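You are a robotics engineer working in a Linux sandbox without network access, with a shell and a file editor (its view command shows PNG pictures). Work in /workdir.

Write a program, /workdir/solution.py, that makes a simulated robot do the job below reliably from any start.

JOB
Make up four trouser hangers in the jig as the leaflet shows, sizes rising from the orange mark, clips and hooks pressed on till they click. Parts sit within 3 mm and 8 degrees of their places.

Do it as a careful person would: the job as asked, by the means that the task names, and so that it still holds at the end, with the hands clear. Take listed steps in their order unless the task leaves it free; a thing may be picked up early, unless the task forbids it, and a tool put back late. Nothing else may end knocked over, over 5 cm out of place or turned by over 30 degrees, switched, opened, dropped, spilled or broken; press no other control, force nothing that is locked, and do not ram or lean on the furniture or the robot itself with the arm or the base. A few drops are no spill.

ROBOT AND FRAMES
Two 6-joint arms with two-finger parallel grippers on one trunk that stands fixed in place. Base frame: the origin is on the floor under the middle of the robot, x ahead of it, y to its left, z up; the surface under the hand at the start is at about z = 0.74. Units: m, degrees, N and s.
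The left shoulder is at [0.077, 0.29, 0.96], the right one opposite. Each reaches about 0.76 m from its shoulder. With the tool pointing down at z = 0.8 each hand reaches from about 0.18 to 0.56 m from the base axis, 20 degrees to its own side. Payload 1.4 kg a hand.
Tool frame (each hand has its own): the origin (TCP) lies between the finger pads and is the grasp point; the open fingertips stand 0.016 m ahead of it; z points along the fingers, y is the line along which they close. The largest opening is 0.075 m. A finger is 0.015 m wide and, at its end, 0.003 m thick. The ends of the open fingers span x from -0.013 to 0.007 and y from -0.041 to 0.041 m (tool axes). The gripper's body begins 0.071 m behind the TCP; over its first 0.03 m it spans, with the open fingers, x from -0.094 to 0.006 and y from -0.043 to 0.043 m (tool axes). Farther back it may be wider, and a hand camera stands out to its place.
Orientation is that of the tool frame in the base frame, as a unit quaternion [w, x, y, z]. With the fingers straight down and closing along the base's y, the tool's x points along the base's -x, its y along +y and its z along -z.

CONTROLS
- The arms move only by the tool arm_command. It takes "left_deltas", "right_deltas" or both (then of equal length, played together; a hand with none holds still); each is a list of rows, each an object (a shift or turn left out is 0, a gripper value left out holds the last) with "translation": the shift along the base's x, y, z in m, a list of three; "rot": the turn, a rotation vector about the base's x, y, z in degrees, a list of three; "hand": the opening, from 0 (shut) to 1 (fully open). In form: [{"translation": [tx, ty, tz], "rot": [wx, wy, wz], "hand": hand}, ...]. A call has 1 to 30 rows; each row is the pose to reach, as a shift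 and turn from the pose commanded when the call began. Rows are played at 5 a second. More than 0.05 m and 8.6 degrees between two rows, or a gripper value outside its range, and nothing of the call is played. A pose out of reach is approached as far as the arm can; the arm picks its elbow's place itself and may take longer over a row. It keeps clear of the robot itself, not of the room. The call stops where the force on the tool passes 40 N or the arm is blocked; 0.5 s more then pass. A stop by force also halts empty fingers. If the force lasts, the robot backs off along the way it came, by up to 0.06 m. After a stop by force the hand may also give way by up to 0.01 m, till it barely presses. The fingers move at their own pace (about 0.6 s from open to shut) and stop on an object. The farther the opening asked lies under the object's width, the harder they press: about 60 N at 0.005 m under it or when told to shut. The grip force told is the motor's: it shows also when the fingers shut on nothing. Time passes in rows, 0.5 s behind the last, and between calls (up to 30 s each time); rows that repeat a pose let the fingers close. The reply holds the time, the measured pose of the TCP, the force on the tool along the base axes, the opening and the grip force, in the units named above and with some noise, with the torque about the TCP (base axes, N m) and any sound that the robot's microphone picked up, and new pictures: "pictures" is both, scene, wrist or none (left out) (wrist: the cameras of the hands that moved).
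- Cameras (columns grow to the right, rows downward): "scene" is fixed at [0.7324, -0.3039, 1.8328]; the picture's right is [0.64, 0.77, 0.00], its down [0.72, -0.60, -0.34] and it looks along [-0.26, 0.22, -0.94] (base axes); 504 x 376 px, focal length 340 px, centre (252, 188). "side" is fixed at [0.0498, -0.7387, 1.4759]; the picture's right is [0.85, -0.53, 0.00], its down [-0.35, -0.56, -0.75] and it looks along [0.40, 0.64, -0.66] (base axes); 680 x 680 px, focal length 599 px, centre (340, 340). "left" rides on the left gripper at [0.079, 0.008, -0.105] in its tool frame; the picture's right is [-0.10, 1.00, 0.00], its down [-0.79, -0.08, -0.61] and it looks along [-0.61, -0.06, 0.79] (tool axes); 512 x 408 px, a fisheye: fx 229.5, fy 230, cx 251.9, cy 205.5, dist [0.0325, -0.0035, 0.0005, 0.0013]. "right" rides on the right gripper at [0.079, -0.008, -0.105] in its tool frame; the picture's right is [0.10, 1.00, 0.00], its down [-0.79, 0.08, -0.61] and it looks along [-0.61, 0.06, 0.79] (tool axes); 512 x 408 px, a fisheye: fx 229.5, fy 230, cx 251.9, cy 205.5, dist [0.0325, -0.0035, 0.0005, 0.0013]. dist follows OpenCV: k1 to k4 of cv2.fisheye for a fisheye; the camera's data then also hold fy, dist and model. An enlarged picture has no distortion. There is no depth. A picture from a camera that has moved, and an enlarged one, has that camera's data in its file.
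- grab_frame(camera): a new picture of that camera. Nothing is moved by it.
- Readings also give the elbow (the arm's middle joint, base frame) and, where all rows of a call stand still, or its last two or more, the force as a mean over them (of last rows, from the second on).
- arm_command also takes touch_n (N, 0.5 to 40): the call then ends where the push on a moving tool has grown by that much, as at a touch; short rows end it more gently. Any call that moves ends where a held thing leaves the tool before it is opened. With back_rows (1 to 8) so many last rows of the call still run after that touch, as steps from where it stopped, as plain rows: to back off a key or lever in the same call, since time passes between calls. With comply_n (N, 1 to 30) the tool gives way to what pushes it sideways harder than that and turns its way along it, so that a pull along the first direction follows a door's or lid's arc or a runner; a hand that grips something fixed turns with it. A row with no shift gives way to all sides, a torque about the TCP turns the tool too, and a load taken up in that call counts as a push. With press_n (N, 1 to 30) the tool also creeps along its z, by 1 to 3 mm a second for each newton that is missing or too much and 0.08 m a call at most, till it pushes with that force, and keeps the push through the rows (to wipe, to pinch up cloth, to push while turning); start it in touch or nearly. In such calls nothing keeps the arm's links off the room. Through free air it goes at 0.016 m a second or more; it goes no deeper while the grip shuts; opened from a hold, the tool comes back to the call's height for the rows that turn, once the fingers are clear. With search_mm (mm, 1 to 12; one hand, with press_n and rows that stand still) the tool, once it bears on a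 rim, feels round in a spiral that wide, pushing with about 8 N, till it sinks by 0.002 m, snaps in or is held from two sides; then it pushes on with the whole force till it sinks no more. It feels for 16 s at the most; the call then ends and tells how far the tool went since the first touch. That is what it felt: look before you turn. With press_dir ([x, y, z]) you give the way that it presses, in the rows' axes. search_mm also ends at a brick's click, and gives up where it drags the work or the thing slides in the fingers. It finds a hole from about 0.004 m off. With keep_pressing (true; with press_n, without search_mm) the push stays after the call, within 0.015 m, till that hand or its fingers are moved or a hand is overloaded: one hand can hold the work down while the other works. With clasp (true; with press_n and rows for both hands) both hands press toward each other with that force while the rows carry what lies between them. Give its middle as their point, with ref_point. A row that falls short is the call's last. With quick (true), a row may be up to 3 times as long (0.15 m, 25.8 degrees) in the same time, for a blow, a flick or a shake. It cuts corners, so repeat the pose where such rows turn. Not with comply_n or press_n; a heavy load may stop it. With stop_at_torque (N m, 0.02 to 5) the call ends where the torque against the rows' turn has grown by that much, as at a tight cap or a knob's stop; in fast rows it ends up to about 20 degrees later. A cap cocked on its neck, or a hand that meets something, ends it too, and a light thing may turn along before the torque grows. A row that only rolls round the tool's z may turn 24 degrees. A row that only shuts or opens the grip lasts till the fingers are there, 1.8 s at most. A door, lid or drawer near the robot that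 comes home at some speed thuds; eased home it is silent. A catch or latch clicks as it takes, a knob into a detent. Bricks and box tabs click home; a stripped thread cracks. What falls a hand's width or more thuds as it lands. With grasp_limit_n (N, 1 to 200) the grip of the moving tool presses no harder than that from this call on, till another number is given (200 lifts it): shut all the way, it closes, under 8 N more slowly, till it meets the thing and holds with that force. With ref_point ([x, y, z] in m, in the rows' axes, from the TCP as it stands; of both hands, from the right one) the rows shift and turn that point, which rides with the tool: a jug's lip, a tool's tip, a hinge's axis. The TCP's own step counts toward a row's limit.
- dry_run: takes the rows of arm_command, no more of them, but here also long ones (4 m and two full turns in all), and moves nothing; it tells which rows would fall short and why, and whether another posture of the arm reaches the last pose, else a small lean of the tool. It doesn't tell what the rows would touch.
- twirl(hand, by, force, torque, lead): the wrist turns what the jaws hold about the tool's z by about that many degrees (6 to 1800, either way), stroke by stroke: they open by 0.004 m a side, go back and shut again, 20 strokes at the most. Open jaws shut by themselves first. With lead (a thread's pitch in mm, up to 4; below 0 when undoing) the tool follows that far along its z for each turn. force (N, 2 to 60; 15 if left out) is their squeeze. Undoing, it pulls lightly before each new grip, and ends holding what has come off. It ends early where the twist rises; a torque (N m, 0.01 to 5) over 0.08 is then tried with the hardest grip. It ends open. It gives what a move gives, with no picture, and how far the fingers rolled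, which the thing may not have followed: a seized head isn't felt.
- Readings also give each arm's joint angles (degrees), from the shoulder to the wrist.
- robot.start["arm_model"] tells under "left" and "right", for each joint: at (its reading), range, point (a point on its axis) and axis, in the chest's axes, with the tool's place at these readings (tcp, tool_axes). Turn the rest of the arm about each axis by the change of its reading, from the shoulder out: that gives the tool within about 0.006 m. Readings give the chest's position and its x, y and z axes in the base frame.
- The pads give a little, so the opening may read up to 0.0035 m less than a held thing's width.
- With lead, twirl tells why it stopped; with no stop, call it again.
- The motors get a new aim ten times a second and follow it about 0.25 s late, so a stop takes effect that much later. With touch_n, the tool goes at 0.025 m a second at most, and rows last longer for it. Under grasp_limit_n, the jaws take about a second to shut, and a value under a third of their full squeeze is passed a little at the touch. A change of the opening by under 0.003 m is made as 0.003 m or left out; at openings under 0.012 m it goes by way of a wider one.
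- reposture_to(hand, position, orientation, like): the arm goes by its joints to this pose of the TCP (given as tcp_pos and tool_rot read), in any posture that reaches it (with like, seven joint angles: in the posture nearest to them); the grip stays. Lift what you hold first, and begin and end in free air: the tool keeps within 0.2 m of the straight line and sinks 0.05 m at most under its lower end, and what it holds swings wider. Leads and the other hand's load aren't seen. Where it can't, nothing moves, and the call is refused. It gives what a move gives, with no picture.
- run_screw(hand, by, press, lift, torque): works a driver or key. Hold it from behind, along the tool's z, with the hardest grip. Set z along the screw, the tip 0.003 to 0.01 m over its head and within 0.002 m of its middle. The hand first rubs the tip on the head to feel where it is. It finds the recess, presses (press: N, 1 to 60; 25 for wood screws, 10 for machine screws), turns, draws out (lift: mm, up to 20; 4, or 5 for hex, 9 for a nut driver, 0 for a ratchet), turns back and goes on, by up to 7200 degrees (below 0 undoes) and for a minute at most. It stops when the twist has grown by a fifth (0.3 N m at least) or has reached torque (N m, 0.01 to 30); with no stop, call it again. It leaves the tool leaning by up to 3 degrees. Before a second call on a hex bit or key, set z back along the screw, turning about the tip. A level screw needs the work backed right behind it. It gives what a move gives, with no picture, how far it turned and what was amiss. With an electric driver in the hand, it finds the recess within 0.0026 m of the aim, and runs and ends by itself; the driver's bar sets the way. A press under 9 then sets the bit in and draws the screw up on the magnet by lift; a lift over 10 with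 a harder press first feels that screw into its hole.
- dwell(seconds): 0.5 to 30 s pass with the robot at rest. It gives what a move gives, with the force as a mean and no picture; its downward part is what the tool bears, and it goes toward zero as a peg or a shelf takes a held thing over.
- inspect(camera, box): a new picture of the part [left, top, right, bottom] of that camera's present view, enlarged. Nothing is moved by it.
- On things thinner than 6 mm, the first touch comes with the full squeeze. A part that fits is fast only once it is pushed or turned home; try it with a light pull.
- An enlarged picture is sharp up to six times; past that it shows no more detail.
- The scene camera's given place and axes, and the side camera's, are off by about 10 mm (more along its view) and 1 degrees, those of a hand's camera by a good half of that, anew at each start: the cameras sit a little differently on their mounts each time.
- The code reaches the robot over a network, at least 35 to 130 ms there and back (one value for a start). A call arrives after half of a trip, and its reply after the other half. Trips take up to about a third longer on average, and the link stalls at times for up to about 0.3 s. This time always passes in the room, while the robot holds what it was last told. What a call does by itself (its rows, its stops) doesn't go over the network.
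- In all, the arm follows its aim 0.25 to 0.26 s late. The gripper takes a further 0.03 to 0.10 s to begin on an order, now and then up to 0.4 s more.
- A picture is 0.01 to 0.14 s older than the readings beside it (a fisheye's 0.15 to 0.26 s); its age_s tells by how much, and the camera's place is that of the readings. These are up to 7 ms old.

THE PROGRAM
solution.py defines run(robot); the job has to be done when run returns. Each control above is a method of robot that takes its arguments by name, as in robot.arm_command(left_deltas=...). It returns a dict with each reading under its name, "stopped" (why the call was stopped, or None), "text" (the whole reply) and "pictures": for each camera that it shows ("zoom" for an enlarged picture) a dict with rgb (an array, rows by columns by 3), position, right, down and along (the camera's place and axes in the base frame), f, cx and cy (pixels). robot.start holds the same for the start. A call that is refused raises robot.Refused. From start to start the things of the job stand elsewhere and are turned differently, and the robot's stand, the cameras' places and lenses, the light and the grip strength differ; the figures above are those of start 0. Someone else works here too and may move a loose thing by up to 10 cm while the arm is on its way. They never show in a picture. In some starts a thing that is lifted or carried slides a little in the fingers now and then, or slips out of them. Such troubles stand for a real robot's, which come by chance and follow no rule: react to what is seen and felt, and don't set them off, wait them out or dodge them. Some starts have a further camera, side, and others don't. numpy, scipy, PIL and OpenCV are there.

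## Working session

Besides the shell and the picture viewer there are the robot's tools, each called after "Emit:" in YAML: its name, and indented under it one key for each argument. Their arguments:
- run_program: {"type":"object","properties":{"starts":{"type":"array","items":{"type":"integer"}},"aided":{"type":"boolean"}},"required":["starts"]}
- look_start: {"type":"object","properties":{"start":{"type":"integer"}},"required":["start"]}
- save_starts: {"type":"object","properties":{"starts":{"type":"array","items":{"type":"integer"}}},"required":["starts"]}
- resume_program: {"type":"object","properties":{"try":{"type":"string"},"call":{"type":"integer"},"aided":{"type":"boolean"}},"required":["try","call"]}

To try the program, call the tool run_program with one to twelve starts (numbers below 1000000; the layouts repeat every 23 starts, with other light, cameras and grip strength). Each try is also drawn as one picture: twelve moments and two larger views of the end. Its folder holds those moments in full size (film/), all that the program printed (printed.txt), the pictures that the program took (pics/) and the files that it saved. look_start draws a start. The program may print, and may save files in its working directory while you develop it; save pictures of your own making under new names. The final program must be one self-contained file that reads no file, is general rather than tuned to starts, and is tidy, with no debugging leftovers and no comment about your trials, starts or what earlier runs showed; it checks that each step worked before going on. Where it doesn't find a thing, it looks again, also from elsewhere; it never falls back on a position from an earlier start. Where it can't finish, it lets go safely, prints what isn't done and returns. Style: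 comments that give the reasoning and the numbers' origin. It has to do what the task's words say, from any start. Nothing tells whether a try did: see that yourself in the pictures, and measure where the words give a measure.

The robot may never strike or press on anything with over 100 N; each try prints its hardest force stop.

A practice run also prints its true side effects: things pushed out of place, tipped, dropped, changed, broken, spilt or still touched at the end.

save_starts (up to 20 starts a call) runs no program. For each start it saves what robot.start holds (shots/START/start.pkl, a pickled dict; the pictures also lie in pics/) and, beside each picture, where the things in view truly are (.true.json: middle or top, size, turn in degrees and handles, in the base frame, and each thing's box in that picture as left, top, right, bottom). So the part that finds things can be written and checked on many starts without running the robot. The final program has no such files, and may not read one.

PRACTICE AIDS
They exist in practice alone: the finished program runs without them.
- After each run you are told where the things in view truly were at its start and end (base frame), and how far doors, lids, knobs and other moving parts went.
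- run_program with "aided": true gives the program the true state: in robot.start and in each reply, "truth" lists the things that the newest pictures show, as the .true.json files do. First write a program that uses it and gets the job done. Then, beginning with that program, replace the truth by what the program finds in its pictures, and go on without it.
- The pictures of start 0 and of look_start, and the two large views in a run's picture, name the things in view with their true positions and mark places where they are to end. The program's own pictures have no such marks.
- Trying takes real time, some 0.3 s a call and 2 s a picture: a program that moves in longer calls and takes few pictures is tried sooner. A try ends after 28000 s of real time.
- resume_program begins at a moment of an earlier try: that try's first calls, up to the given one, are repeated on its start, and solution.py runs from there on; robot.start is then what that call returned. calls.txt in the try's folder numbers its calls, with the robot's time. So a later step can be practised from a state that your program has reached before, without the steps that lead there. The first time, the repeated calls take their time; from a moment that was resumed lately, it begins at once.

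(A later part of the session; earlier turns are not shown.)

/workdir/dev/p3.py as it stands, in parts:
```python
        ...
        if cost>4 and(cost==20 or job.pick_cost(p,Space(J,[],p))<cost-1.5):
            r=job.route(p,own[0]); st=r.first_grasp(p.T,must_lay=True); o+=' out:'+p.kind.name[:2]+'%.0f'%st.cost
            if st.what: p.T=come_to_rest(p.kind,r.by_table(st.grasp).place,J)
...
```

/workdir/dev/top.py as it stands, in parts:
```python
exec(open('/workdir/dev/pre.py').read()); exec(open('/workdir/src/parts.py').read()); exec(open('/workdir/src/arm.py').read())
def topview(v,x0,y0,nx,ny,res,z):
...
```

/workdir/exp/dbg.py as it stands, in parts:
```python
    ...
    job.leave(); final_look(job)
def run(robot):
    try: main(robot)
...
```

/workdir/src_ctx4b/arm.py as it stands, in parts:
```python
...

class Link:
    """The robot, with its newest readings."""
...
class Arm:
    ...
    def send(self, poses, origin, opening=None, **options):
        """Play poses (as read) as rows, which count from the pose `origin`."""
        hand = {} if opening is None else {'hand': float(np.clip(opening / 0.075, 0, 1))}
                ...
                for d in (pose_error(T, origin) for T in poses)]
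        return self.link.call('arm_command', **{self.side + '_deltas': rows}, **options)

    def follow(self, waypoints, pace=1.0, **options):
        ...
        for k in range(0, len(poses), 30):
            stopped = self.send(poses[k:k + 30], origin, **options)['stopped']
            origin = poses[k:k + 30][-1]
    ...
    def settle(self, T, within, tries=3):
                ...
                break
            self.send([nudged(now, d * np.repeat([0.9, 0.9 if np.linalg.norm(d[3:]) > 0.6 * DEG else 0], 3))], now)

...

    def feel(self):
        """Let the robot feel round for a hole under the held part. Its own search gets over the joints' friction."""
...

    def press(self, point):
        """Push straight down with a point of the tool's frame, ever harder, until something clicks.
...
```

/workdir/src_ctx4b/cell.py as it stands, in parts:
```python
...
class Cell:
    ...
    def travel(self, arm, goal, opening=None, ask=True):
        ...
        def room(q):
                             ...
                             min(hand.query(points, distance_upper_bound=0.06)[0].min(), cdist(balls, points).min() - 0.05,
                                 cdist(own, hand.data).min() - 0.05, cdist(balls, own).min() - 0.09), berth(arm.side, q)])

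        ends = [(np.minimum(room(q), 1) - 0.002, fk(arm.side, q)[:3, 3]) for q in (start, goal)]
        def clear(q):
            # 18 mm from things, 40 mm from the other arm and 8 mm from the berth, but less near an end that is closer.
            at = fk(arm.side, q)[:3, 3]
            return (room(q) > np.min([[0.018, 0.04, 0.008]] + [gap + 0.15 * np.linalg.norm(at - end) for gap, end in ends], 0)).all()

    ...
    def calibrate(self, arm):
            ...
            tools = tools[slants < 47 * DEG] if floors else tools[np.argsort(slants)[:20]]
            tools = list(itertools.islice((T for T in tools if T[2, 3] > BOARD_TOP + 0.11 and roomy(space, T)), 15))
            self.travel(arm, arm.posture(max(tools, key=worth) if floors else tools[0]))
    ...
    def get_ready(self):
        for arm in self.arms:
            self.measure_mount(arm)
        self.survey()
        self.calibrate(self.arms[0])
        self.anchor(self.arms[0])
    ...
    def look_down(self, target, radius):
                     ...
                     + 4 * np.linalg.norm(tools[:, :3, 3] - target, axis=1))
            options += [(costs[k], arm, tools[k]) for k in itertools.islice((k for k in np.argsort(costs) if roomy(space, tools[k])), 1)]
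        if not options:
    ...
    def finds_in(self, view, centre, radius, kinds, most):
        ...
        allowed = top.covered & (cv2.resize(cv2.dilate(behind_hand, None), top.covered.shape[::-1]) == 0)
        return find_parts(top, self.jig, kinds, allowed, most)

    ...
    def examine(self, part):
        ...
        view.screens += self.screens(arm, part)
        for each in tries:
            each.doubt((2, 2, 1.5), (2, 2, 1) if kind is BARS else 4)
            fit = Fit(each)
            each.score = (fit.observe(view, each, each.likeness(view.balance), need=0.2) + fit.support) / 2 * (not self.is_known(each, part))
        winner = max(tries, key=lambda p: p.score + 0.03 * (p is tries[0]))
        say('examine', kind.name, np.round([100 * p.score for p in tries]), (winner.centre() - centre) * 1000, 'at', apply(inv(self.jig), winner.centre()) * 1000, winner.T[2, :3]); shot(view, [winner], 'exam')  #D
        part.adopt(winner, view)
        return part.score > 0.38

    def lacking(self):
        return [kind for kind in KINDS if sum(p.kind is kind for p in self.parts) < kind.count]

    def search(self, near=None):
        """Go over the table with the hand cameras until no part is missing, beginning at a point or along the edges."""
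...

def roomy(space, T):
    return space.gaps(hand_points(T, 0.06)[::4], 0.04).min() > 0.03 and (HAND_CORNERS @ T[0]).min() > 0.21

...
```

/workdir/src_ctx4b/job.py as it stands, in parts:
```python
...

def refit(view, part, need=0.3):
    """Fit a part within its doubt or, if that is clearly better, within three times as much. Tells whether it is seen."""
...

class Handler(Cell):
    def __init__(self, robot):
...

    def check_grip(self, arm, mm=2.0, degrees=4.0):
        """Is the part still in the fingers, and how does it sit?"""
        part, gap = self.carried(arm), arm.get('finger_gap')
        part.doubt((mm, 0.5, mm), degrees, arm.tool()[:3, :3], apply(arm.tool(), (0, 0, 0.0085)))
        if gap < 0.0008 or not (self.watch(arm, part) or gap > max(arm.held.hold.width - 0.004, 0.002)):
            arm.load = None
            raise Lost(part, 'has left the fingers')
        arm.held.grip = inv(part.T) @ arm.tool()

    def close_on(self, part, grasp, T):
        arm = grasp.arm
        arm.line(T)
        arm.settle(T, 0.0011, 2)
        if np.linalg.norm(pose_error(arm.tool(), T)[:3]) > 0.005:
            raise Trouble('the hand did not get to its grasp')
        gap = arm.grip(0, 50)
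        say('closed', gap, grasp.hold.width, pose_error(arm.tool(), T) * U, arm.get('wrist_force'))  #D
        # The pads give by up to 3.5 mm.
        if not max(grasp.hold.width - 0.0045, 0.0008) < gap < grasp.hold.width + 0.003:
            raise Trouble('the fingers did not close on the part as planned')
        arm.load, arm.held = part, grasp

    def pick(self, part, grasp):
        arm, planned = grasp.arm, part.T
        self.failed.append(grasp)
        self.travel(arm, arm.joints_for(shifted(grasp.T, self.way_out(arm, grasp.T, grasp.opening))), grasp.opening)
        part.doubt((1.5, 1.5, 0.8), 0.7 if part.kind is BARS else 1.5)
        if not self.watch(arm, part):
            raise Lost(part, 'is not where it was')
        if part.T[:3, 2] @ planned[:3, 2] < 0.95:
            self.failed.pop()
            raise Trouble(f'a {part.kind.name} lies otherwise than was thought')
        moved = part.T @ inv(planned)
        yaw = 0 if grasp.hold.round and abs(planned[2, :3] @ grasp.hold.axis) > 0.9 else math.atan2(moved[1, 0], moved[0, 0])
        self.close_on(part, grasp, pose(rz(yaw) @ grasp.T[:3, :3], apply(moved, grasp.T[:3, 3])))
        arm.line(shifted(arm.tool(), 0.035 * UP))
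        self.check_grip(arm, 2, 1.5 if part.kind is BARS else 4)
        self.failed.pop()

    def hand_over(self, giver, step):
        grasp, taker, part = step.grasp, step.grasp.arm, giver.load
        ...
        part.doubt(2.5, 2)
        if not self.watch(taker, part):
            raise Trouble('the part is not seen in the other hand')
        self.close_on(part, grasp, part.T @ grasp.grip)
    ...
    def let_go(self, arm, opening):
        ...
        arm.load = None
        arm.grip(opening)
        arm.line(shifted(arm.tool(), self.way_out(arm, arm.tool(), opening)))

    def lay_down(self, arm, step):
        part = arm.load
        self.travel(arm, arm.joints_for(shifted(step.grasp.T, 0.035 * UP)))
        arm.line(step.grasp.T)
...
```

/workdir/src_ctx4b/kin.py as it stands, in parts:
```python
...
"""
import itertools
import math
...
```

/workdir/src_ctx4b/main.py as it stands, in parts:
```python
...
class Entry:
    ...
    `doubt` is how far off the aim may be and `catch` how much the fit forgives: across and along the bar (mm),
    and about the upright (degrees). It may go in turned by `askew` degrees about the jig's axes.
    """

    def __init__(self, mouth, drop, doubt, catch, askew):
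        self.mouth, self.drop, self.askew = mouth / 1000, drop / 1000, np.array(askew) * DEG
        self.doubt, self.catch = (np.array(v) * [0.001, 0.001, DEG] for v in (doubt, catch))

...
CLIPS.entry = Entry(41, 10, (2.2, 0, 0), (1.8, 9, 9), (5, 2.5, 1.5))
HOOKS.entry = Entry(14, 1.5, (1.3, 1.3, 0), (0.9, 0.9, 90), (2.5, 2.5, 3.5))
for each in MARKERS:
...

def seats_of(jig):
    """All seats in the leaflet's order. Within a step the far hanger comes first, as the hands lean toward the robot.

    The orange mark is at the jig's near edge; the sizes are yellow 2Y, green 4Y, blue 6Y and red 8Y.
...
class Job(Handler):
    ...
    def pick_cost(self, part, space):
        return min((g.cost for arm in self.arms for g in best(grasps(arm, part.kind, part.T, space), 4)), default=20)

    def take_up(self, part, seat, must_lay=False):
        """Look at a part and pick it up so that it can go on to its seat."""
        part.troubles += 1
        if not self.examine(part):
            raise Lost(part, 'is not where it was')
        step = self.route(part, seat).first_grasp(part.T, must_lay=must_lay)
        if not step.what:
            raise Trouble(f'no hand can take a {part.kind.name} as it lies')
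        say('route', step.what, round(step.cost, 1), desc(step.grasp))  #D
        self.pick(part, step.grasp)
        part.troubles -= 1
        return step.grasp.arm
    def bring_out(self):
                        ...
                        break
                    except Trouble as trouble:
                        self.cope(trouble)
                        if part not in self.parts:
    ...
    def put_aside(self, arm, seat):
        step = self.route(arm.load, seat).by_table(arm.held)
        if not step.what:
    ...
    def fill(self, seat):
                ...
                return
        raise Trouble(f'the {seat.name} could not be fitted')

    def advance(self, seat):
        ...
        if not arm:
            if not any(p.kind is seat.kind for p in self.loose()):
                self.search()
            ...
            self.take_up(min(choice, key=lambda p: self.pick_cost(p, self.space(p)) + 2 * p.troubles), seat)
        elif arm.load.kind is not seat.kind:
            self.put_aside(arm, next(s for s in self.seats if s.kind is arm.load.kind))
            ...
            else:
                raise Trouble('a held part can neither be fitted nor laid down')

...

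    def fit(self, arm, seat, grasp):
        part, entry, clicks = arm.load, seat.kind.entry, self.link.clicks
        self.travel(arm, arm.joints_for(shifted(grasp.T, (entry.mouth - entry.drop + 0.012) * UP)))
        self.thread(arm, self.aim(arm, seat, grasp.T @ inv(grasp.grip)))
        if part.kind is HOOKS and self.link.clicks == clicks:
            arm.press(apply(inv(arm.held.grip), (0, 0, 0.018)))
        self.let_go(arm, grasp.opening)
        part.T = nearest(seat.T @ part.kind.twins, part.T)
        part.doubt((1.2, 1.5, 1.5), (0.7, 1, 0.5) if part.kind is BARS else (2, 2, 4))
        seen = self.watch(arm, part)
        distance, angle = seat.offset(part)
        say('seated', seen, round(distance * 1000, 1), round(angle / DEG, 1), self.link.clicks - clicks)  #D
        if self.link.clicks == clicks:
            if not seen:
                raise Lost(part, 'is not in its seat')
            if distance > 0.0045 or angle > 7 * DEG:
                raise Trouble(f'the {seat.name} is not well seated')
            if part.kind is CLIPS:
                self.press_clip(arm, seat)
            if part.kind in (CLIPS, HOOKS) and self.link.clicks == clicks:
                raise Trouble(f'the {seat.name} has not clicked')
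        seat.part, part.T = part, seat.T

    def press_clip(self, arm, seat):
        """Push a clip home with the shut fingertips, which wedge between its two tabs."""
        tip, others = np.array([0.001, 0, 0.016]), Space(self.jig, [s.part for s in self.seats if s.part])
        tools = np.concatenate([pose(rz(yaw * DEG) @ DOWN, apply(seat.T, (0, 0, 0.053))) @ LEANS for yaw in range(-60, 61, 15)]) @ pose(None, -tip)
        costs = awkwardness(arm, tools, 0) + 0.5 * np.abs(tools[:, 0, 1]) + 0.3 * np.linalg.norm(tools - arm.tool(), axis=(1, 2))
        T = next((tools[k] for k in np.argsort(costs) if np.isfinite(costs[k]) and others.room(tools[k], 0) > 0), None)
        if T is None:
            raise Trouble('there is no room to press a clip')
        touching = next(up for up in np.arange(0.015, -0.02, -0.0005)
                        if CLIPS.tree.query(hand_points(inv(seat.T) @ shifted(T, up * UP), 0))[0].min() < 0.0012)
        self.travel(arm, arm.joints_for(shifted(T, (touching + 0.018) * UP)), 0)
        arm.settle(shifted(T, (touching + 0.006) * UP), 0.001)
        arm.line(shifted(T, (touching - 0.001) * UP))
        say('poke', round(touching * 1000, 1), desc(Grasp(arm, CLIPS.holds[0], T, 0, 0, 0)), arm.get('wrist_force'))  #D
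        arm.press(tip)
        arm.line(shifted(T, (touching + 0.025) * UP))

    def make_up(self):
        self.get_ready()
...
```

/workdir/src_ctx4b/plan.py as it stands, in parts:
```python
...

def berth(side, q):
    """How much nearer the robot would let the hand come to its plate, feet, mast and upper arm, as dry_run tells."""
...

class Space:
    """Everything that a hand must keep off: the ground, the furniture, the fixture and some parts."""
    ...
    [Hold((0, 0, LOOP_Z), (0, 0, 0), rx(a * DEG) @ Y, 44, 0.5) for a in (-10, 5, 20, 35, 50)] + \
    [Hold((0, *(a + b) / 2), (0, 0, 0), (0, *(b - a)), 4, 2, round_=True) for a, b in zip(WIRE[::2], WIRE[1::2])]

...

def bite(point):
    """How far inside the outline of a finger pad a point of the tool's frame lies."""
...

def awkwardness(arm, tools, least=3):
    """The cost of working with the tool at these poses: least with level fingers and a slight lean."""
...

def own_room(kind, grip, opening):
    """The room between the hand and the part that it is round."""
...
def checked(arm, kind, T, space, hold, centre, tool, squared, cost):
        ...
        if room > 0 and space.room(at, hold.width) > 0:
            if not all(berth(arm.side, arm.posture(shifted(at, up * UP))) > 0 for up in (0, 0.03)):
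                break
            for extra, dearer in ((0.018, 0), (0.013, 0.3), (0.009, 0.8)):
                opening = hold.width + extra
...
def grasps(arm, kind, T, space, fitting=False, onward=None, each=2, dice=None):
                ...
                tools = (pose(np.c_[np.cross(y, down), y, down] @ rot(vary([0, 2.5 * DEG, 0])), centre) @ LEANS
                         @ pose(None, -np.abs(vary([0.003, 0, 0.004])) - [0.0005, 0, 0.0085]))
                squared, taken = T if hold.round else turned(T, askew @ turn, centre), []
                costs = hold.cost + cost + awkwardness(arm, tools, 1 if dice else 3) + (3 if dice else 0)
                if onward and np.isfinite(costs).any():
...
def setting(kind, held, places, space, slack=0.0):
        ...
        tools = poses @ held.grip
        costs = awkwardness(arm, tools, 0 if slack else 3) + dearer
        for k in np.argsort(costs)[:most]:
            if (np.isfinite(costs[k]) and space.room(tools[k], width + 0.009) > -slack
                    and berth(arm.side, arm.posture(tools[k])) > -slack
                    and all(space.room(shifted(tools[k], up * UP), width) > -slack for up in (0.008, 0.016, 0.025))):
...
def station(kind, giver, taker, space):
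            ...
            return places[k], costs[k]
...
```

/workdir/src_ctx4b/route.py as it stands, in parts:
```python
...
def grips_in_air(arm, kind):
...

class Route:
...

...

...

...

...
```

View /workdir/view/a.png

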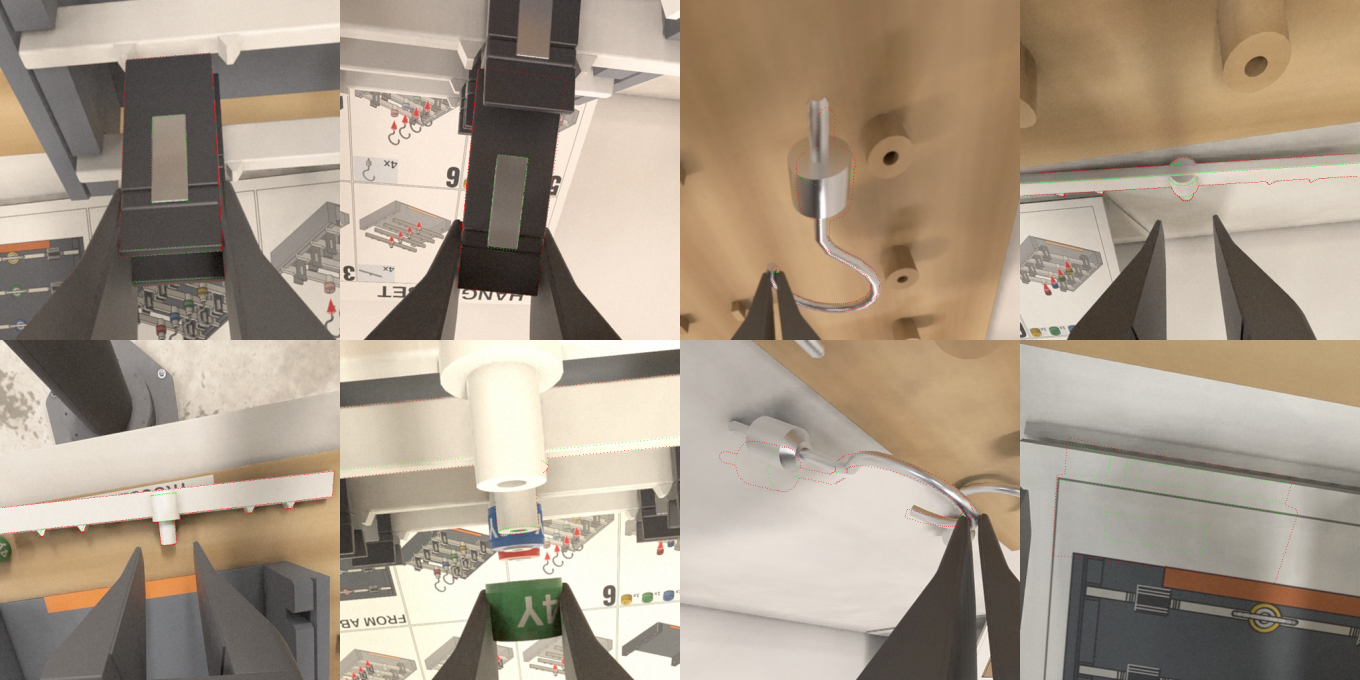

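```bash
cd /workdir && cp -r src src_ctx5a && awk '/^c31[2-9]|^c3[2-9][0-9]|^c[4-9][0-9][0-9] /' runs/025_start5/out.txt | grep -E 'snap|pop' | cut -c1-60 | head -3; cat dev/ed.py; cat > /tmp/e.py <<'E'
exec(open('/workdir/dev/ed.py').read())
# ---- arm
sub('arm','''        """Play poses (as read) as rows, which count from the pose `origin`."""''','''        """Play poses (as read) as rows, which count from the pose `origin`. Tells what kept the arm back, if anything."""''')
sub('arm','''        return self.link.call('arm_command', **{self.side + '_deltas': rows}, **options)''','''        reply = self.link.call('arm_command', **{self.side + '_deltas': rows}, **options)
        return reply['stopped'] or ('a pose is out of reach' if 'out of reach' in reply['text'] else None)''')
sub('arm',"origin, **options)['stopped']","origin, **options)")
sub('arm','''            self.send([nudged(now, d * np.repeat([0.9, 0.9 if np.linalg.norm(d[3:]) > 0.6 * DEG else 0], 3))], now)''','''            if self.send([nudged(now, d * np.repeat([0.9, 0.9 if np.linalg.norm(d[3:]) > 0.6 * DEG else 0], 3))], now):
                break''')
sub('arm','''    def feel(self):''','''    def close(self):
        """Under 8 N the jaws close slowly, so they do not flick a light part away; then they squeeze."""
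        self.grip(0, 6)
        return self.grip(0, 50, rows=2)

    def feel(self):''')
s=open('/workdir/src/arm.py').read(); s=s[:s.index('    def press(self, point)')]+'''    def give(self, q, point=(0, 0, 0)):
        """How far each joint's spring gives for each newton with which a point of the tool's frame pushes down."""
        return jacobian(self.side, q, apply(fk(self.side, q), point)).T @ -UP / self.STIFFNESS

    def press(self, point):
        """Push straight down with a point of the tool's frame, ever harder, until something clicks. Tells the force.

        The wrist is so soft that a lower aim alone would swing the fingers sideways. So each joint is sent just as
        far ahead as its spring will give under the force. Play in the joints takes up a third of that again.
        """
        q, origin = self.reading()
        clicks, aims, force = self.link.clicks, [origin], 0
        # The stiffest fit takes about 25 N, and at 40 N the robot stops by itself.
        while self.link.clicks == clicks and len(aims) < 16 and force < 32:
            aim = fk(self.side, q + 4 * len(aims) * self.give(q, point))
            if self.send([aim] * 2, aims[-1]):
                break
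            aims.append(aim)
            force = self.get('wrist_force')[2]
            say('press', 4 * len(aims) - 4, (apply(self.reading()[1], point) - apply(origin, point)) * 1000, self.get('wrist_force'))  #D
        # After a stop the robot has taken the aim back itself.
        if not self.link.read['stopped']:
            self.send(aims[:0:-1] or aims, aims[-1])
        return force
'''; open('/workdir/src/arm.py','w').write(s)
# ---- plan
between('plan','def berth(side, q):','class Space:','''def from_body(points):
    """The least distance of some points from the robot's plate, the arms' feet and the mast."""
    x, y, z = points.T
    feet = np.hypot(np.hypot(x - 0.06, np.abs(y) - 0.3), np.maximum(z - 0.96, 0)) - 0.058
    return min(from_plate(points).min(), feet.min(), np.hypot(np.maximum(x, 0), y).min() - 0.062)


def berth(side, q, opening=0.035):
    """How much nearer the robot would let an arm come to its body: as dry_run tells, it keeps 16 mm."""
    joints, _, T = chain(side, q)
    hand, balls = hand_points(T, opening), link_centres(side, q)
    return min(from_body(hand), from_body(balls[-2:]) - 0.024, from_plate(balls[6:-2]).min() - 0.045,
               cdist(np.linspace(joints[1], joints[2], 6), hand[::3]).min() - 0.046) - 0.016


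def may_push(arm, T, force):
    """Whether the robot accepts the aim that pushes down with this force; it lies well beyond the tool's pose T."""
    q = arm.posture(T)
    aim = q + force * arm.give(q)
    return berth(arm.side, q) > 0.012 and berth(arm.side, aim) > 0.004 and leeway(aim) > -2


''')
sub('plan','''    [Hold((0, *(a + b) / 2), (0, 0, 0), (0, *(b - a)), 4, 2, round_=True) for a, b in zip(WIRE[::2], WIRE[1::2])]''','''    [Hold((0, *at), (0, 0, 0), X, 4, 1.2) for at in WIRE[3:-1:3]]
# A curved wire that is pinched in its own plane slowly rolls over between the pads: a last resort.
HOOKS.holds += [Hold((0, *(a + b) / 2), (0, 0, 0), (0, *(b - a)), 4, 10, round_=True) for a, b in zip(WIRE[::2], WIRE[1::2])]''')
between('plan','def awkwardness(arm, tools, least=3):','def own_room','''def awkwardness(arm, tools, least=3, fitting=False):
    """The cost of working with the tool at these poses: least with level fingers and a slight lean.

    At a lean of 53 degrees the hand camera is level with the fingertips and no longer sees into the jig.
    """
    ease = arm.ease(tools, shifted(tools, 0.04 * UP))
    lean = np.arctan2(-tools[..., 2, 0], -tools[..., 2, 2]) / DEG
    ahead = (tools[..., 0, :] @ HAND_CORNERS.T).min(-1)
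    cost = 5 * tools[..., 2, 1] ** 2 + ((lean - 15) / 50) ** 2 + strain(ease) + ramp(ahead, 0.19, 0.15)
    if fitting:
        cost = np.where(lean < 58, cost + (np.maximum(lean - 28, 0) / 14) ** 2, np.inf)
    return np.where((ease > least) & (np.abs(tools[..., 2, 1]) < 0.55) & (np.abs(lean - 20) < 65 - 3 * least), cost, np.inf)


''')
sub('plan','''            if not all(berth(arm.side, arm.posture(shifted(at, up * UP))) > 0 for up in (0, 0.03)):
                break
''','''            # The aim that holds the soft arm in a pose can lie a centimetre nearer to the body than the pose itself.
            spare = min(berth(arm.side, arm.posture(shifted(at, up * UP)), hold.width + 0.018) for up in (0, 0.03))
            if not spare > 0:
                break
            cost += 5 * ramp(spare, 0.014, 0)
''')
sub('plan','awkwardness(arm, tools, 1 if dice else 3) +','awkwardness(arm, tools, 1 if dice else 3, fitting and not onward) +')
sub('plan','costs = awkwardness(arm, tools, 0 if slack else 3) + dearer','costs = awkwardness(arm, tools, 0 if slack else 3, True) + dearer')
sub('plan','and berth(arm.side, arm.posture(tools[k])) > -slack','and may_push(arm, tools[k], kind.entry.push)')
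sub('plan',"g.arm.posture(backed(T, back))) > 0.008","g.arm.posture(backed(T, back)), 0.06) > 0.015")
# ---- route
sub('route','''        self.finals = {arm: best(grasps(arm, kind, goal, space, fitting=True, each=4), 30) for arm in arms}''','''        self.finals = {arm: best((g for g in grasps(arm, kind, goal, space, fitting=True, each=4)
                                  if may_push(arm, g.T, kind.entry.push + 5)), 30) for arm in arms}''')
between('route','    def ranked(self, found):','    def by_hand','''    def surcharge(self, grasp):
        """A grasp costs more for each one like it that has failed."""
        return 2 * sum(f.arm is grasp.arm and f.hold is grasp.hold and np.linalg.norm(f.grip - grasp.grip) < 0.6 for f in self.failed)

    def ranked(self, found):
        return sorted((Grasp(g.arm, g.hold, g.T, g.grip, g.opening, g.cost + self.surcharge(g)) for g in found), key=lambda g: g.cost)

    def directly(self, held, slack=0.0):
        end = held.hold.fitting and setting(self.kind, held, self.places, self.space, slack)
        return Step(end.cost, 'fit', end) if end else Step()

''')
sub('route','''        for again in (False, True):
            step = step if step.what else self.by_hand(held, again, 0.002)
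        return step if step.what else self.by_table(held)''','''        step.cost += self.surcharge(held)
        for again, worth in ((False, 5), (True, 9)):
            if step.cost > worth:
                step = min(step, self.by_hand(held, again, 0.002, step.cost))
        return step if step.cost < 14 else min(step, self.by_table(held))''')
sub('route',"awkwardness(arm, self.places[:, None] @ grips).min(0)","awkwardness(arm, self.places[:, None] @ grips, fitting=True).min(0)")
sub('route','hold.cost < 2.2 and not cost','hold.cost < 2 and not cost')
sub('route','berth(arm.side, arm.posture(tool)) > 0.005','berth(arm.side, arm.posture(tool), opening) > 0.012')
# ---- main
sub('main','''about the jig's axes.
    """

    def __init__(self, mouth, drop, doubt, catch, askew):
        self.mouth, self.drop, self.askew = mouth / 1000, drop / 1000, np.array(askew) * DEG''','''about the jig's axes.
    The hand that brings it has to be able to `push` with so many newtons.
    """

    def __init__(self, mouth, drop, doubt, catch, askew, push=5):
        self.mouth, self.drop, self.askew, self.push = mouth / 1000, drop / 1000, np.array(askew) * DEG, push''')
sub('main','(2.5, 2.5, 3.5))','(2.5, 2.5, 3.5), push=40)')
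E
python3 /tmp/e.py; sed -i "s/+'%.0f'%st.cost\$/+'%.0f'%st.cost+'W'*(st.what is not None and st.grasp.hold.cost>9)/" dev/p3.py; (OMP_NUM_THREADS=1 timeout 560 python3 dev/p3.py "[0,1,2,3,4,5]" > /tmp/a.txt 2>&1 &  OMP_NUM_THREADS=1 timeout 560 python3 dev/p3.py "[7,8,13,20,6,9]" > /tmp/b.txt 2>&1; wait); cat /tmp/a.txt /tmp/b.txt
```

```text
c351 p84 ! ["right hand out of reach approached as far as th
def sub(f,*prs):
    f='/workdir/'+f; s=open(f).read()
    for a,b in zip(prs[::2],prs[1::2]):
        assert a in s,(f,a); s=s.replace(a,b)
    open(f,'w').write(s)
def between(f,a,b,new):
    f='/workdir/'+f; s=open(f).read(); i=s.index(a); j=s.index(b,i+1) if b else len(s); open(f,'w').write(s[:i]+new+s[j:])
0  | L2 L1 L0 L0 | R3 Rp3 Rp3 Rp3 | Rp4 Lp3 Rp3 Rp6 | R1 R0 R0 R1 | Rp6 Lp9 Lp7 Rp8 t 34
1  out:ba17 out:hoinf | L3 L0 L0 L0 | Rp3 Rp3 Rp3 Rp4 | Rp4 Rp5 Rp4 Rp6 | R4 L1 L0 R0 | Lp10 Lp9 Lp7 Lp14 t 88
2  out:ba21 out:cl19 | Rp3 L1 L0 L0 | Rp3 Rp3 Rp3 R3 | Rp4 Rp3 Rp4 Rp4 | R2 L1 R0 R0 | Rp8 Lp8 Lp11 Lp8 t 162
3  | L0 L0 L0 L0 | Rp3 R2 Rp3 Rp3 | Rp3 Rp3 Rp3 Rp6 | L0 R0 L0 R0 | Lp8 L~10Rp7 Lp6 Lp10 t 107
4  | L1 L0 L0 Lp3 | Rp3 Rp5 Rp3 R2 | Lp4 Rp4 Rp4 R4 | R1 R0 R0 R0 | Lp6 Lp6 Lp7 Lp5 t 39
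5  | L0 L0 L0 L1 | R2 R3 R5 Rp3 | Rp4 Rp5 Rp7 Rp9 | R0 none R0 none | Lp6 Lp5 Lp5 Lp6 t 72
7  out:cl12 | R0 L0 L0 L0 | Rp3 R3 R4 Rp6 | Rp4 Rp4 Rp5 Rp5 | R2 R0 R0 R0 | Lp5 Lp6 Rp6 Lp6 t 52
8  | L0 L0 L0 L0 | Rp3 Rp3 Lp4 Rp3 | Rp3 Rp4 Rp3 Rp4 | R1 R1 R1 R3 | Lp6 Lp12 Lp7 Lp6 t 55
13  | L1 L1 L0 Lp3 | R3 Rp3 L3 Rp3 | Rp4 Rp6 Rp3 Rp6 | R2 R1 R0 R0 | Lp7 Lp8 L~13Lp7 Lp6 t 50
20  out:gr16 out:ho18 | R1 L1 L0 L0 | L2 Rp4 Rp4 R2 | Rp5 Rp4 R4 Rp5 | R1 R1 R0 R0 | Lp7 Lp8 Lp6 Lp9 t 75
6  | L1 L0 L0 L2 | Rp3 R2 Rp3 Rp3 | Rp6 Rp5 Rp4 R7 | R0 R0 R0 R0 | Lp8 Lp6 Rp6 Lp9 t 51
9  out:cl14 | L0 L0 L0 L0 | Rp3 R2 R3 Rp4 | Rp3 Rp5 R4 Rp7 | L0 R~14R0 R0 R0 | Lp5 L~10Lp7 Lp8 L~11Lp8 t 114Traceback (most recent call last):
  File "/tmp/e.py", line 3, in <module>
    sub('arm','''        """Play poses (as read) as rows, which count from the pose `origin`."""''','''        """Play poses (as read) as rows, which count from the pose `origin`. Tells what kept the arm back, if anything."""''')
    ~~~^^^^^^^^^^^^^^^^^^^^^^^^^^^^^^^^^^^^^^^^^^^^^^^^^^^^^^^^^^^^^^^^^^^^^^^^^^^^^^^^^^^^^^^^^^^^^^^^^^^^^^^^^^^^^^^^^^^^^^^^^^^^^^^^^^^^^^^^^^^^^^^^^^^^^^^^^^^^^^^^^^^^^^^^^^^^^^^^^^^^^^^^^^^^^^^^^^^^^^^^^^^^^^^^^^^^^^^^^^^^^^
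  File "<string>", line 2, in sub
FileNotFoundError: [Errno 2] No such file or directory: '/workdir/arm'
```

```bash
cd /workdir && cat > dev/ed.py <<'E'
import sys; sys.tracebacklimit=0
def P_(f): return '/workdir/'+(f if '.' in f else f'src/{f}.py')
def sub(f,*prs):
    f=P_(f); s=open(f).read()
    for a,b in zip(prs[::2],prs[1::2]):
        if a not in s: print('MISSING',f,a[:70])
        s=s.replace(a,b)
    open(f,'w').write(s)
def between(f,a,b,new):
    f=P_(f); s=open(f).read(); i=s.index(a); j=s.index(b,i+1) if b else len(s); open(f,'w').write(s[:i]+new+s[j:])
E
python3 /tmp/e.py; cat > /tmp/e2.py <<'E'
exec(open('/workdir/dev/ed.py').read())
# ---- one score for a fitted part
sub('survey','''    def adopt(self, fitted, view):''','''    def match(self, view):
        """Fit the part to a hand camera's picture. A true fit scores 0.4 to 0.7, with its inner edges counted in."""
        fit = Fit(self)
        self.score = (fit.observe(view, self, self.likeness(view.balance), need=0.2) + fit.support) / 2
        return self

    def adopt(self, fitted, view):''')
between('job','def refit(view','class Handler','''def refit(view, part):
    """Fit a part within its doubt or, if that is clearly better, within three times as much. Tells whether it is seen."""
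    near, far = (Part(part.kind, part.T, part.cov * wider).match(view) for wider in (1, 9))
    winner = far if far.score > max(near.score + 0.05, 0.42) else near
    say('fit', part.kind.name, np.round([100 * near.score, 100 * far.score]), (winner.centre() - part.centre()) * 1000, pose_error(winner.T, part.T)[3:] / DEG, tag=1); shot(view, [winner], None)  #D
    part.score = winner.score
    if part.score > 0.3:
        part.adopt(winner, view)
    return part.score > 0.3


''')
between('job','    def check_grip','    def close_on','''    def check_grip(self, arm, mm=2.0, degrees=4.0):
        """Is the part still in the fingers, and how does it sit?"""
        part = self.carried(arm)
        part.doubt((mm, 0.5, mm), degrees, arm.tool()[:3, :3], apply(arm.tool(), PINCH))
        if arm.get('finger_gap') < 0.0008:
            arm.load = None
            raise Lost(part, 'has left the fingers')
        if not self.watch(arm, part) or part.score < 0.38:
            self.find_in_fingers(arm, part)
        if part.score < 0.3:
            self.set_down_unseen(arm)
            raise Lost(part, 'could not be made out in the fingers')
        arm.held.grip = inv(part.T) @ arm.tool()

    def find_in_fingers(self, arm, part):
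        """Try every way that a part can have swung about the pinch, rolled between the pads or slid down."""
        pinch, axes = apply(arm.tool(), PINCH), arm.tool()[:3, :3]
        about = [axes[:, 1]] + [part.T[:3, :3] @ arm.held.hold.axis] * arm.held.hold.round
        poses = [turned(part.T, rot(axis * angle * DEG), pinch) for axis in about for angle in range(-120, 121, 12)]
        poses += [shifted(part.T, -down * (UP - axes[2, 1] * axes[:, 1])) for down in (0.005, 0.01, 0.015)]
        view = arm.look(np.vstack([apply(T, part.kind.coarse[::9]) for T in poses]), 0.005)
        view.screens += self.screens(arm, part)
        tries = [Part(part.kind, T) for T in poses]
        for each in tries:
            each.doubt((2.5, 0.7, 2.5), 7, axes, pinch)
            each.match(view)
        winner = max(tries, key=lambda p: p.score)
        say('NOTE swung', round(100 * winner.score), pose_error(winner.T, part.T) * U); shot(view, [winner], 'swung')  #D
        if winner.score > max(part.score + 0.06, 0.38):
            part.adopt(winner, view)

    def set_down_unseen(self, arm):
        """Let go of a part, however it hangs, low over the freest spot of the board."""
        space, options = self.space(), []
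        for spot, cost in zip(*free_spots(space, [arm], 0.1)):
            tools = np.concatenate([pose(rz(yaw * DEG) @ DOWN, spot + 0.03 * UP) @ LEANS[6:14] for yaw in range(-90, 91, 30)])
            costs = cost + awkwardness(arm, tools) + np.linalg.norm(tools - arm.tool(), axis=(1, 2))
            options += zip(costs, tools)
        T = next((T for _, T in sorted(options, key=lambda o: o[0]) if space.room(T, 0.04) > 0.004), None)
        if T is None:
            raise Trouble('there is no free spot to lay a part on')
        self.travel(arm, arm.joints_for(shifted(T, 0.08 * UP)))
        with contextlib.suppress(Trouble):
            arm.line(T, touch_n=8)
        self.let_go(arm, arm.get('finger_gap') + 0.02)

''')
sub('job','gap = arm.grip(0, 50)','gap = arm.close()')
sub('job','''        if not self.watch(arm, part):
            raise Lost(part, 'is not where it was')
        if part.T[:3, 2]''','''        # Seen at a grazing angle, white on white, a part may barely show: then the view from above has to do.
        if not self.watch(arm, part) and (part.score < 0.15 or part.troubles < 2):
            raise Trouble(f'a {part.kind.name} is not where it was')
        if part.T[:3, 2]''')
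sub('job','''        if not self.watch(taker, part):
            raise''','''        if not self.watch(taker, part) or part.score < 0.36:
            raise''')
sub('plan','''def bite(point):''','''# Where a hold is pinched, in the tool's frame: 7 mm from the fingers' ends.
PINCH = np.array([0.0005, 0, 0.0085])


def bite(point):''','- [0.0005, 0, 0.0085]','- PINCH')
sub('route','pose(None, (-0.0005, 0, -0.0085))','pose(None, -PINCH)')
between('route','    def resting_places','    def layings','''    def resting_places(self):
        """Poses in which the part could be let go on a free spot of the board, and their costs."""
        spots, spot_costs = free_spots(self.space, self.arms, 0.06)
        places, costs = [], []
        for R, cost in self.kind.releases:
            for yaw in range(0, 360, 20):
                T = pose(rz(yaw * DEG) @ R) @ pose(None, -self.kind.centre)
                lift = 0.0005 - apply(T, self.kind.shape.corners)[:, 2].min()
                places += [shifted(T, spot + lift * UP) for spot in spots]
                costs += list(spot_costs + cost)
        return np.array(places), np.array(costs)

''')
sub('route','''class Route:''','''def free_spots(space, arms, radius):
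    """The 40 spots beside the jig that come nearest to having so much room, within these arms' reach, and their costs."""
    spots = apply(space.jig, [(x, y, 0) for x in np.arange(-0.16, 0.13, 0.02) for y in np.arange(-0.36, 0.39, 0.02)
                              if x < -0.145 or abs(y) > 0.16])
    spots = spots[spots[:, 0] > 0.27]
    reach = sum(np.maximum(np.linalg.norm((spots - BASE[arm.side])[:, :2], axis=1) - 0.46, 0) for arm in arms)
    costs = 8 * reach + 100 * np.maximum(radius - space.tree.query(spots + 0.03 * UP)[0], 0)
    keep = np.argsort(costs)[:40]
    return spots[keep], costs[keep]


class Route:''')
sub('kin','import itertools','import contextlib\nimport itertools')
# ---- cell
between('cell',"        for each in tries:\n            each.doubt((2, 2, 1.5)",'    def lacking','''        for each in tries:
            each.doubt((2, 2, 1.5), (2, 2, 1) if kind is BARS else 4)
            each.score = each.match(view).score * (not self.is_known(each, part))
        winner = max(tries, key=lambda p: p.score + 0.03 * (p is tries[0]))
        # A part does not hover: if it seems to, by a little, the camera is lower than was thought.
        points = apply(winner.T, kind.coarse)
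        hover = (points[:, 2] - ground(self.jig, points)).min()
        winner.T = shifted(winner.T, -hover * (0 < hover < 0.005) * UP)
        say('examine', kind.name, np.round([100 * p.score for p in tries]), (winner.centre() - centre) * 1000, 'at', apply(inv(self.jig), winner.centre()) * 1000, winner.T[2, :3], round(hover * 1000, 1)); shot(view, [winner], 'exam')  #D
        part.adopt(winner, view)
        return part.score > 0.38

''')
sub('cell','''        return find_parts(top, self.jig, kinds, allowed, most)''','''        return find_parts(top, self.jig, kinds, allowed & ~on_leaflet(self.jig, top.ground), most)''')
sub('survey','''def colour_share(''','''def on_leaflet(jig, points):
    """Where a view from above shows the leaflet, whose drawings are easily taken for parts."""
    local = apply(inv(jig), points)
    return (local[..., 0] > 0.215) & (np.abs(local[..., 1] + 0.04) < 0.26)


def colour_share(''')
sub('cell',"- 0.09), berth(arm.side, q)])","- 0.09),\n                             berth(arm.side, q, arm.get('finger_gap'))])")
sub('cell','and 8 mm from the berth','and 15 mm from the berth','[[0.018, 0.04, 0.008]]','[[0.018, 0.04, 0.015]]')
sub('cell','''def roomy(space, T):
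    return space.gaps(hand_points(T, 0.06)[::4], 0.04).min() > 0.03 and (HAND_CORNERS @ T[0]).min() > 0.21''','''def roomy(space, arm, T):
    return space.gaps(hand_points(T, 0.06)[::4], 0.04).min() > 0.03 and berth(arm.side, arm.posture(T), 0.06) > 0.03''','roomy(space, T))','roomy(space, arm, T))','roomy(space, tools[k])','roomy(space, arm, tools[k])')
# ---- main
sub('main','''        return min((g.cost for arm in self.arms for g in best(grasps(arm, part.kind, part.T, space), 4)), default=20)''','''        return min((g.cost for arm in self.arms for g in best(grasps(arm, part.kind, part.T, space), 4)), default=20)

    def choose(self, seat):
        """The loose part for a seat: one that lies in its way, else the easiest."""
        def cost(part):
            return self.pick_cost(part, self.space(part)) + 2 * part.troubles - 100 * (seat.offset(part)[0] < 0.03)

        for _ in range(3):
            choice = [p for p in self.loose() if p.kind is seat.kind]
            if choice:
                return min(choice, key=cost)
            self.search()
        raise DeadEnd(f'no {seat.kind.name} is to be found')''')
between('main',"            if not any(p.kind is seat.kind for p in self.loose()):","        elif arm.load.kind","            self.take_up(self.choose(seat), seat)\n")
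sub('main',"raise Trouble(f'the {seat.name} could not be fitted')","raise DeadEnd(f'the {seat.name} could not be fitted')","    except Trouble as trouble:\n        missing","    except (Trouble, DeadEnd) as trouble:\n        missing")
sub('arm','''class Link:''','''class DeadEnd(Exception):
    """The job cannot be finished."""


class Link:''')
between('main','    def fit(self, arm, seat, grasp):','    def make_up','''    def fit(self, arm, seat, grasp):
        part, entry, clicks = arm.load, seat.kind.entry, self.link.clicks
        self.failed.append(grasp)
        self.travel(arm, arm.joints_for(shifted(grasp.T, (entry.mouth - entry.drop + 0.012) * UP)))
        self.thread(arm, self.aim(arm, seat, grasp.T @ inv(grasp.grip)))
        for _ in range(3 * (part.kind is HOOKS)):
            if self.link.clicks == clicks:
                arm.press(apply(inv(arm.held.grip), (0, 0, 0.018)))
        self.let_go(arm, grasp.opening)
        part.T = nearest(seat.T @ part.kind.twins, part.T)
        for attempt in range(4 if part.kind is CLIPS else 1):
            if self.link.clicks == clicks:
                self.check_seat(arm, seat, part)
                if part.kind is CLIPS:
                    arm = self.press_clip(arm, seat, attempt)
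        if part.kind in (CLIPS, HOOKS) and self.link.clicks <= clicks:
            raise Trouble(f'the {seat.name} has not clicked')
        seat.part, part.T = part, seat.T

    def check_seat(self, arm, seat, part):
        part.doubt((1.2, 1.5, 1.5), (0.7, 1, 0.5) if part.kind is BARS else (2, 2, 4))
        if not (self.watch(arm, part) and seat.holds(part)) and not self.examine(part):
            raise Lost(part, 'is not in its seat')
        say('seated', np.array(seat.offset(part)) * [1000, 57])  #D
        if not seat.holds(part):
            raise Trouble(f'the {seat.name} is not well seated')

    def press_clip(self, last, seat, attempt):
        """Push a clip home with shut fingertips, which wedge between its two tabs. Tells which arm did it."""
        tip, others = np.array([0.001, 0, 0.016]), Space(self.jig, [s.part for s in self.seats if s.part])
        tools = np.concatenate([pose(rz(yaw * DEG) @ DOWN, apply(seat.T, (0, 0, 0.053))) @ LEANS for yaw in range(-60, 61, 15)])
        tools, options = tools @ pose(None, -tip), []
        for arm in self.arms:
            costs = (awkwardness(arm, tools, 0) + 0.5 * np.abs(tools[:, 0, 1]) + 0.3 * np.linalg.norm(tools - arm.tool(), axis=(1, 2))
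                     + 1.5 * (arm is not last) + attempt * self.dice.random(len(tools)))
            options += [(cost, arm, T) for cost, T in zip(costs, tools) if np.isfinite(cost)]
        for _, arm, T in sorted(options, key=lambda o: o[0]):
            if others.room(T, 0) > 0 and may_push(arm, T, 45):
                break
        else:
            raise Trouble('there is no room to press a clip')
        touching = next(up for up in np.arange(0.015, -0.02, -0.0005)
                        if CLIPS.tree.query(hand_points(inv(seat.T) @ shifted(T, up * UP), 0))[0].min() < 0.0012)
        self.travel(arm, arm.joints_for(shifted(T, (touching + 0.018) * UP)), 0)
        arm.settle(shifted(T, (touching + 0.006) * UP), 0.001)
        arm.line(shifted(T, (touching - 0.001) * UP))
        say('poke', round(touching * 1000, 1), desc(Grasp(arm, CLIPS.holds[0], T, 0, 0, 0)), arm.get('wrist_force'))  #D
        arm.press(tip)
        with contextlib.suppress(Trouble):
            arm.line(shifted(T, (touching + 0.025) * UP))
        return arm

''')
sub('main','''

def seats_of(jig):''','''
    def holds(self, part):
        """The job allows 3 mm and 8 degrees; the pictures add up to 2 mm, and a clip yet to be pressed stands 1 mm high."""
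        distance, angle = self.offset(part)
        return distance < 0.005 and angle < 7 * DEG


def seats_of(jig):''')
sub('job','''        arm.grip(opening)
        arm.line(shifted(arm.tool(), self.way_out(arm, arm.tool(), opening)))

    def lay_down''','''        arm.grip(opening)
        with contextlib.suppress(Trouble):
            arm.line(shifted(arm.tool(), self.way_out(arm, arm.tool(), opening)))

    def lay_down''')
sub('main','''        if not step.what:
            raise Trouble('there is no free spot to lay a part on')
        self.lay_down(arm, step)''','''        if not step.what:
            self.set_down_unseen(arm)
            raise Lost(part, 'had to be let go anyhow')
        self.lay_down(arm, step)''','''        step = self.route(arm.load, seat).by_table(arm.held)''','''        part = arm.load
        step = self.route(part, seat).by_table(arm.held)''','''                raise Trouble('a held part can neither be fitted nor laid down')''','''                self.put_aside(arm, seat)''')
between('main','''        for arm in self.arms:
            try:
                if arm.load:
                    self.put_aside''','def run(','''        for arm in self.arms * 2:
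            try:
                if arm.load:
                    self.put_aside(arm, next(s for s in self.seats if s.kind is arm.load.kind))
                self.stand_by(arm)
            except Trouble as trouble:
                print(f'While drawing the {arm.side} hand back: {trouble}.')


''')
E
python3 /tmp/e2.py; ./build.sh final; python3 dev/names.py; (OMP_NUM_THREADS=1 timeout 560 python3 dev/p3.py "[0,1,2,3,4,5]" > /tmp/a.txt 2>&1 &  OMP_NUM_THREADS=1 timeout 560 python3 dev/p3.py "[7,8,13,20,6,9]" > /tmp/b.txt 2>&1; wait); cat /tmp/a.txt /tmp/b.txt | cut -c1-200
```

```text
unused: ['LOOP_R', 'LOOP_Z']
unused attrs: ['owner'] ['ray']
twice: set()
0  | L5 L2 L0 L0 | Rp4 Rp3 Rp3 Rp3 | Rp6 Lp3 Rp4 Rp7 | R4 R1 R0 R1 | L~9Lp20W L~10Lp8 Lp15W R~24WLp6 t 123
1  out:ba17 out:ho18 | Rp4 L0 L0 L0 | Rp3 Rp3 Rp3 Rp4 | Rp4 Rp7 Rp4 Rp6 | R11 L1 L0 R1 | Lp10 Lp10 Lp9 Lp16W t 82
2  out:ba21 out:cl19 | Rp4 L1 L0 L0 | Rp3 Rp3 Rp3 Rp3 | Rp6 Rp5 Rp7 Rp4 | R4 L1 R0 R0 | Rp20W L~10Rp15W Lp8 Lp17W t 187
3  | L0 L0 L0 L0 | Rp3 Rp6 Rp3 Rp3 | Rp3 Rp3 Rp3 Rp6 | L0 R0 L0 R0 | L~11Rp15W L~10Lp7 Lp6 Lp10 t 140
7  out:cl12 | R0 L0 L0 L0 | Rp3 Rp3 Rp5 Rp6 | Rp5 Rp5 Rp5 Rp10 | R3 R0 R0 R0 | Lp5 Lp6 Rp9 Lp14W t 59
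8  | L1 L0 L0 L0 | Rp3 Rp3 Lp4 Rp3 | Rp4 Rp4 Rp3 Rp4 | R3 R1 R1 R~11R0 | L~10Lp10 Lp19W Lp9 Lp6 t 103
13  | L3 L1 L0 Lp3 | Rp3 Rp3 Rp3 Rp3 | Rp7 Rp6 Rp4 Rp6 | R4 R1 R0 R0 | Lp23W L~11Lp10 L~13Lp7 Lp14W t 103
20  out:gr16 out:ho18 | R3 L2 L0 L0 | Rp4 Rp4 Rp4 Rp3 | Rp6 Rp6 Rp6 Rp5 | R3 R1 R0 R0 | Lp19W Lp16W Lp8 Lp8 t 89
6  | L1 L0 L0 L2 | Rp3 Rp3 Rp3 Rp3 | Rp6 Rp5 Rp4 Rp9 | R0 R0 R0 R0 | Lp16W Lp14W Lp7 L~21WLp10 t 99
```

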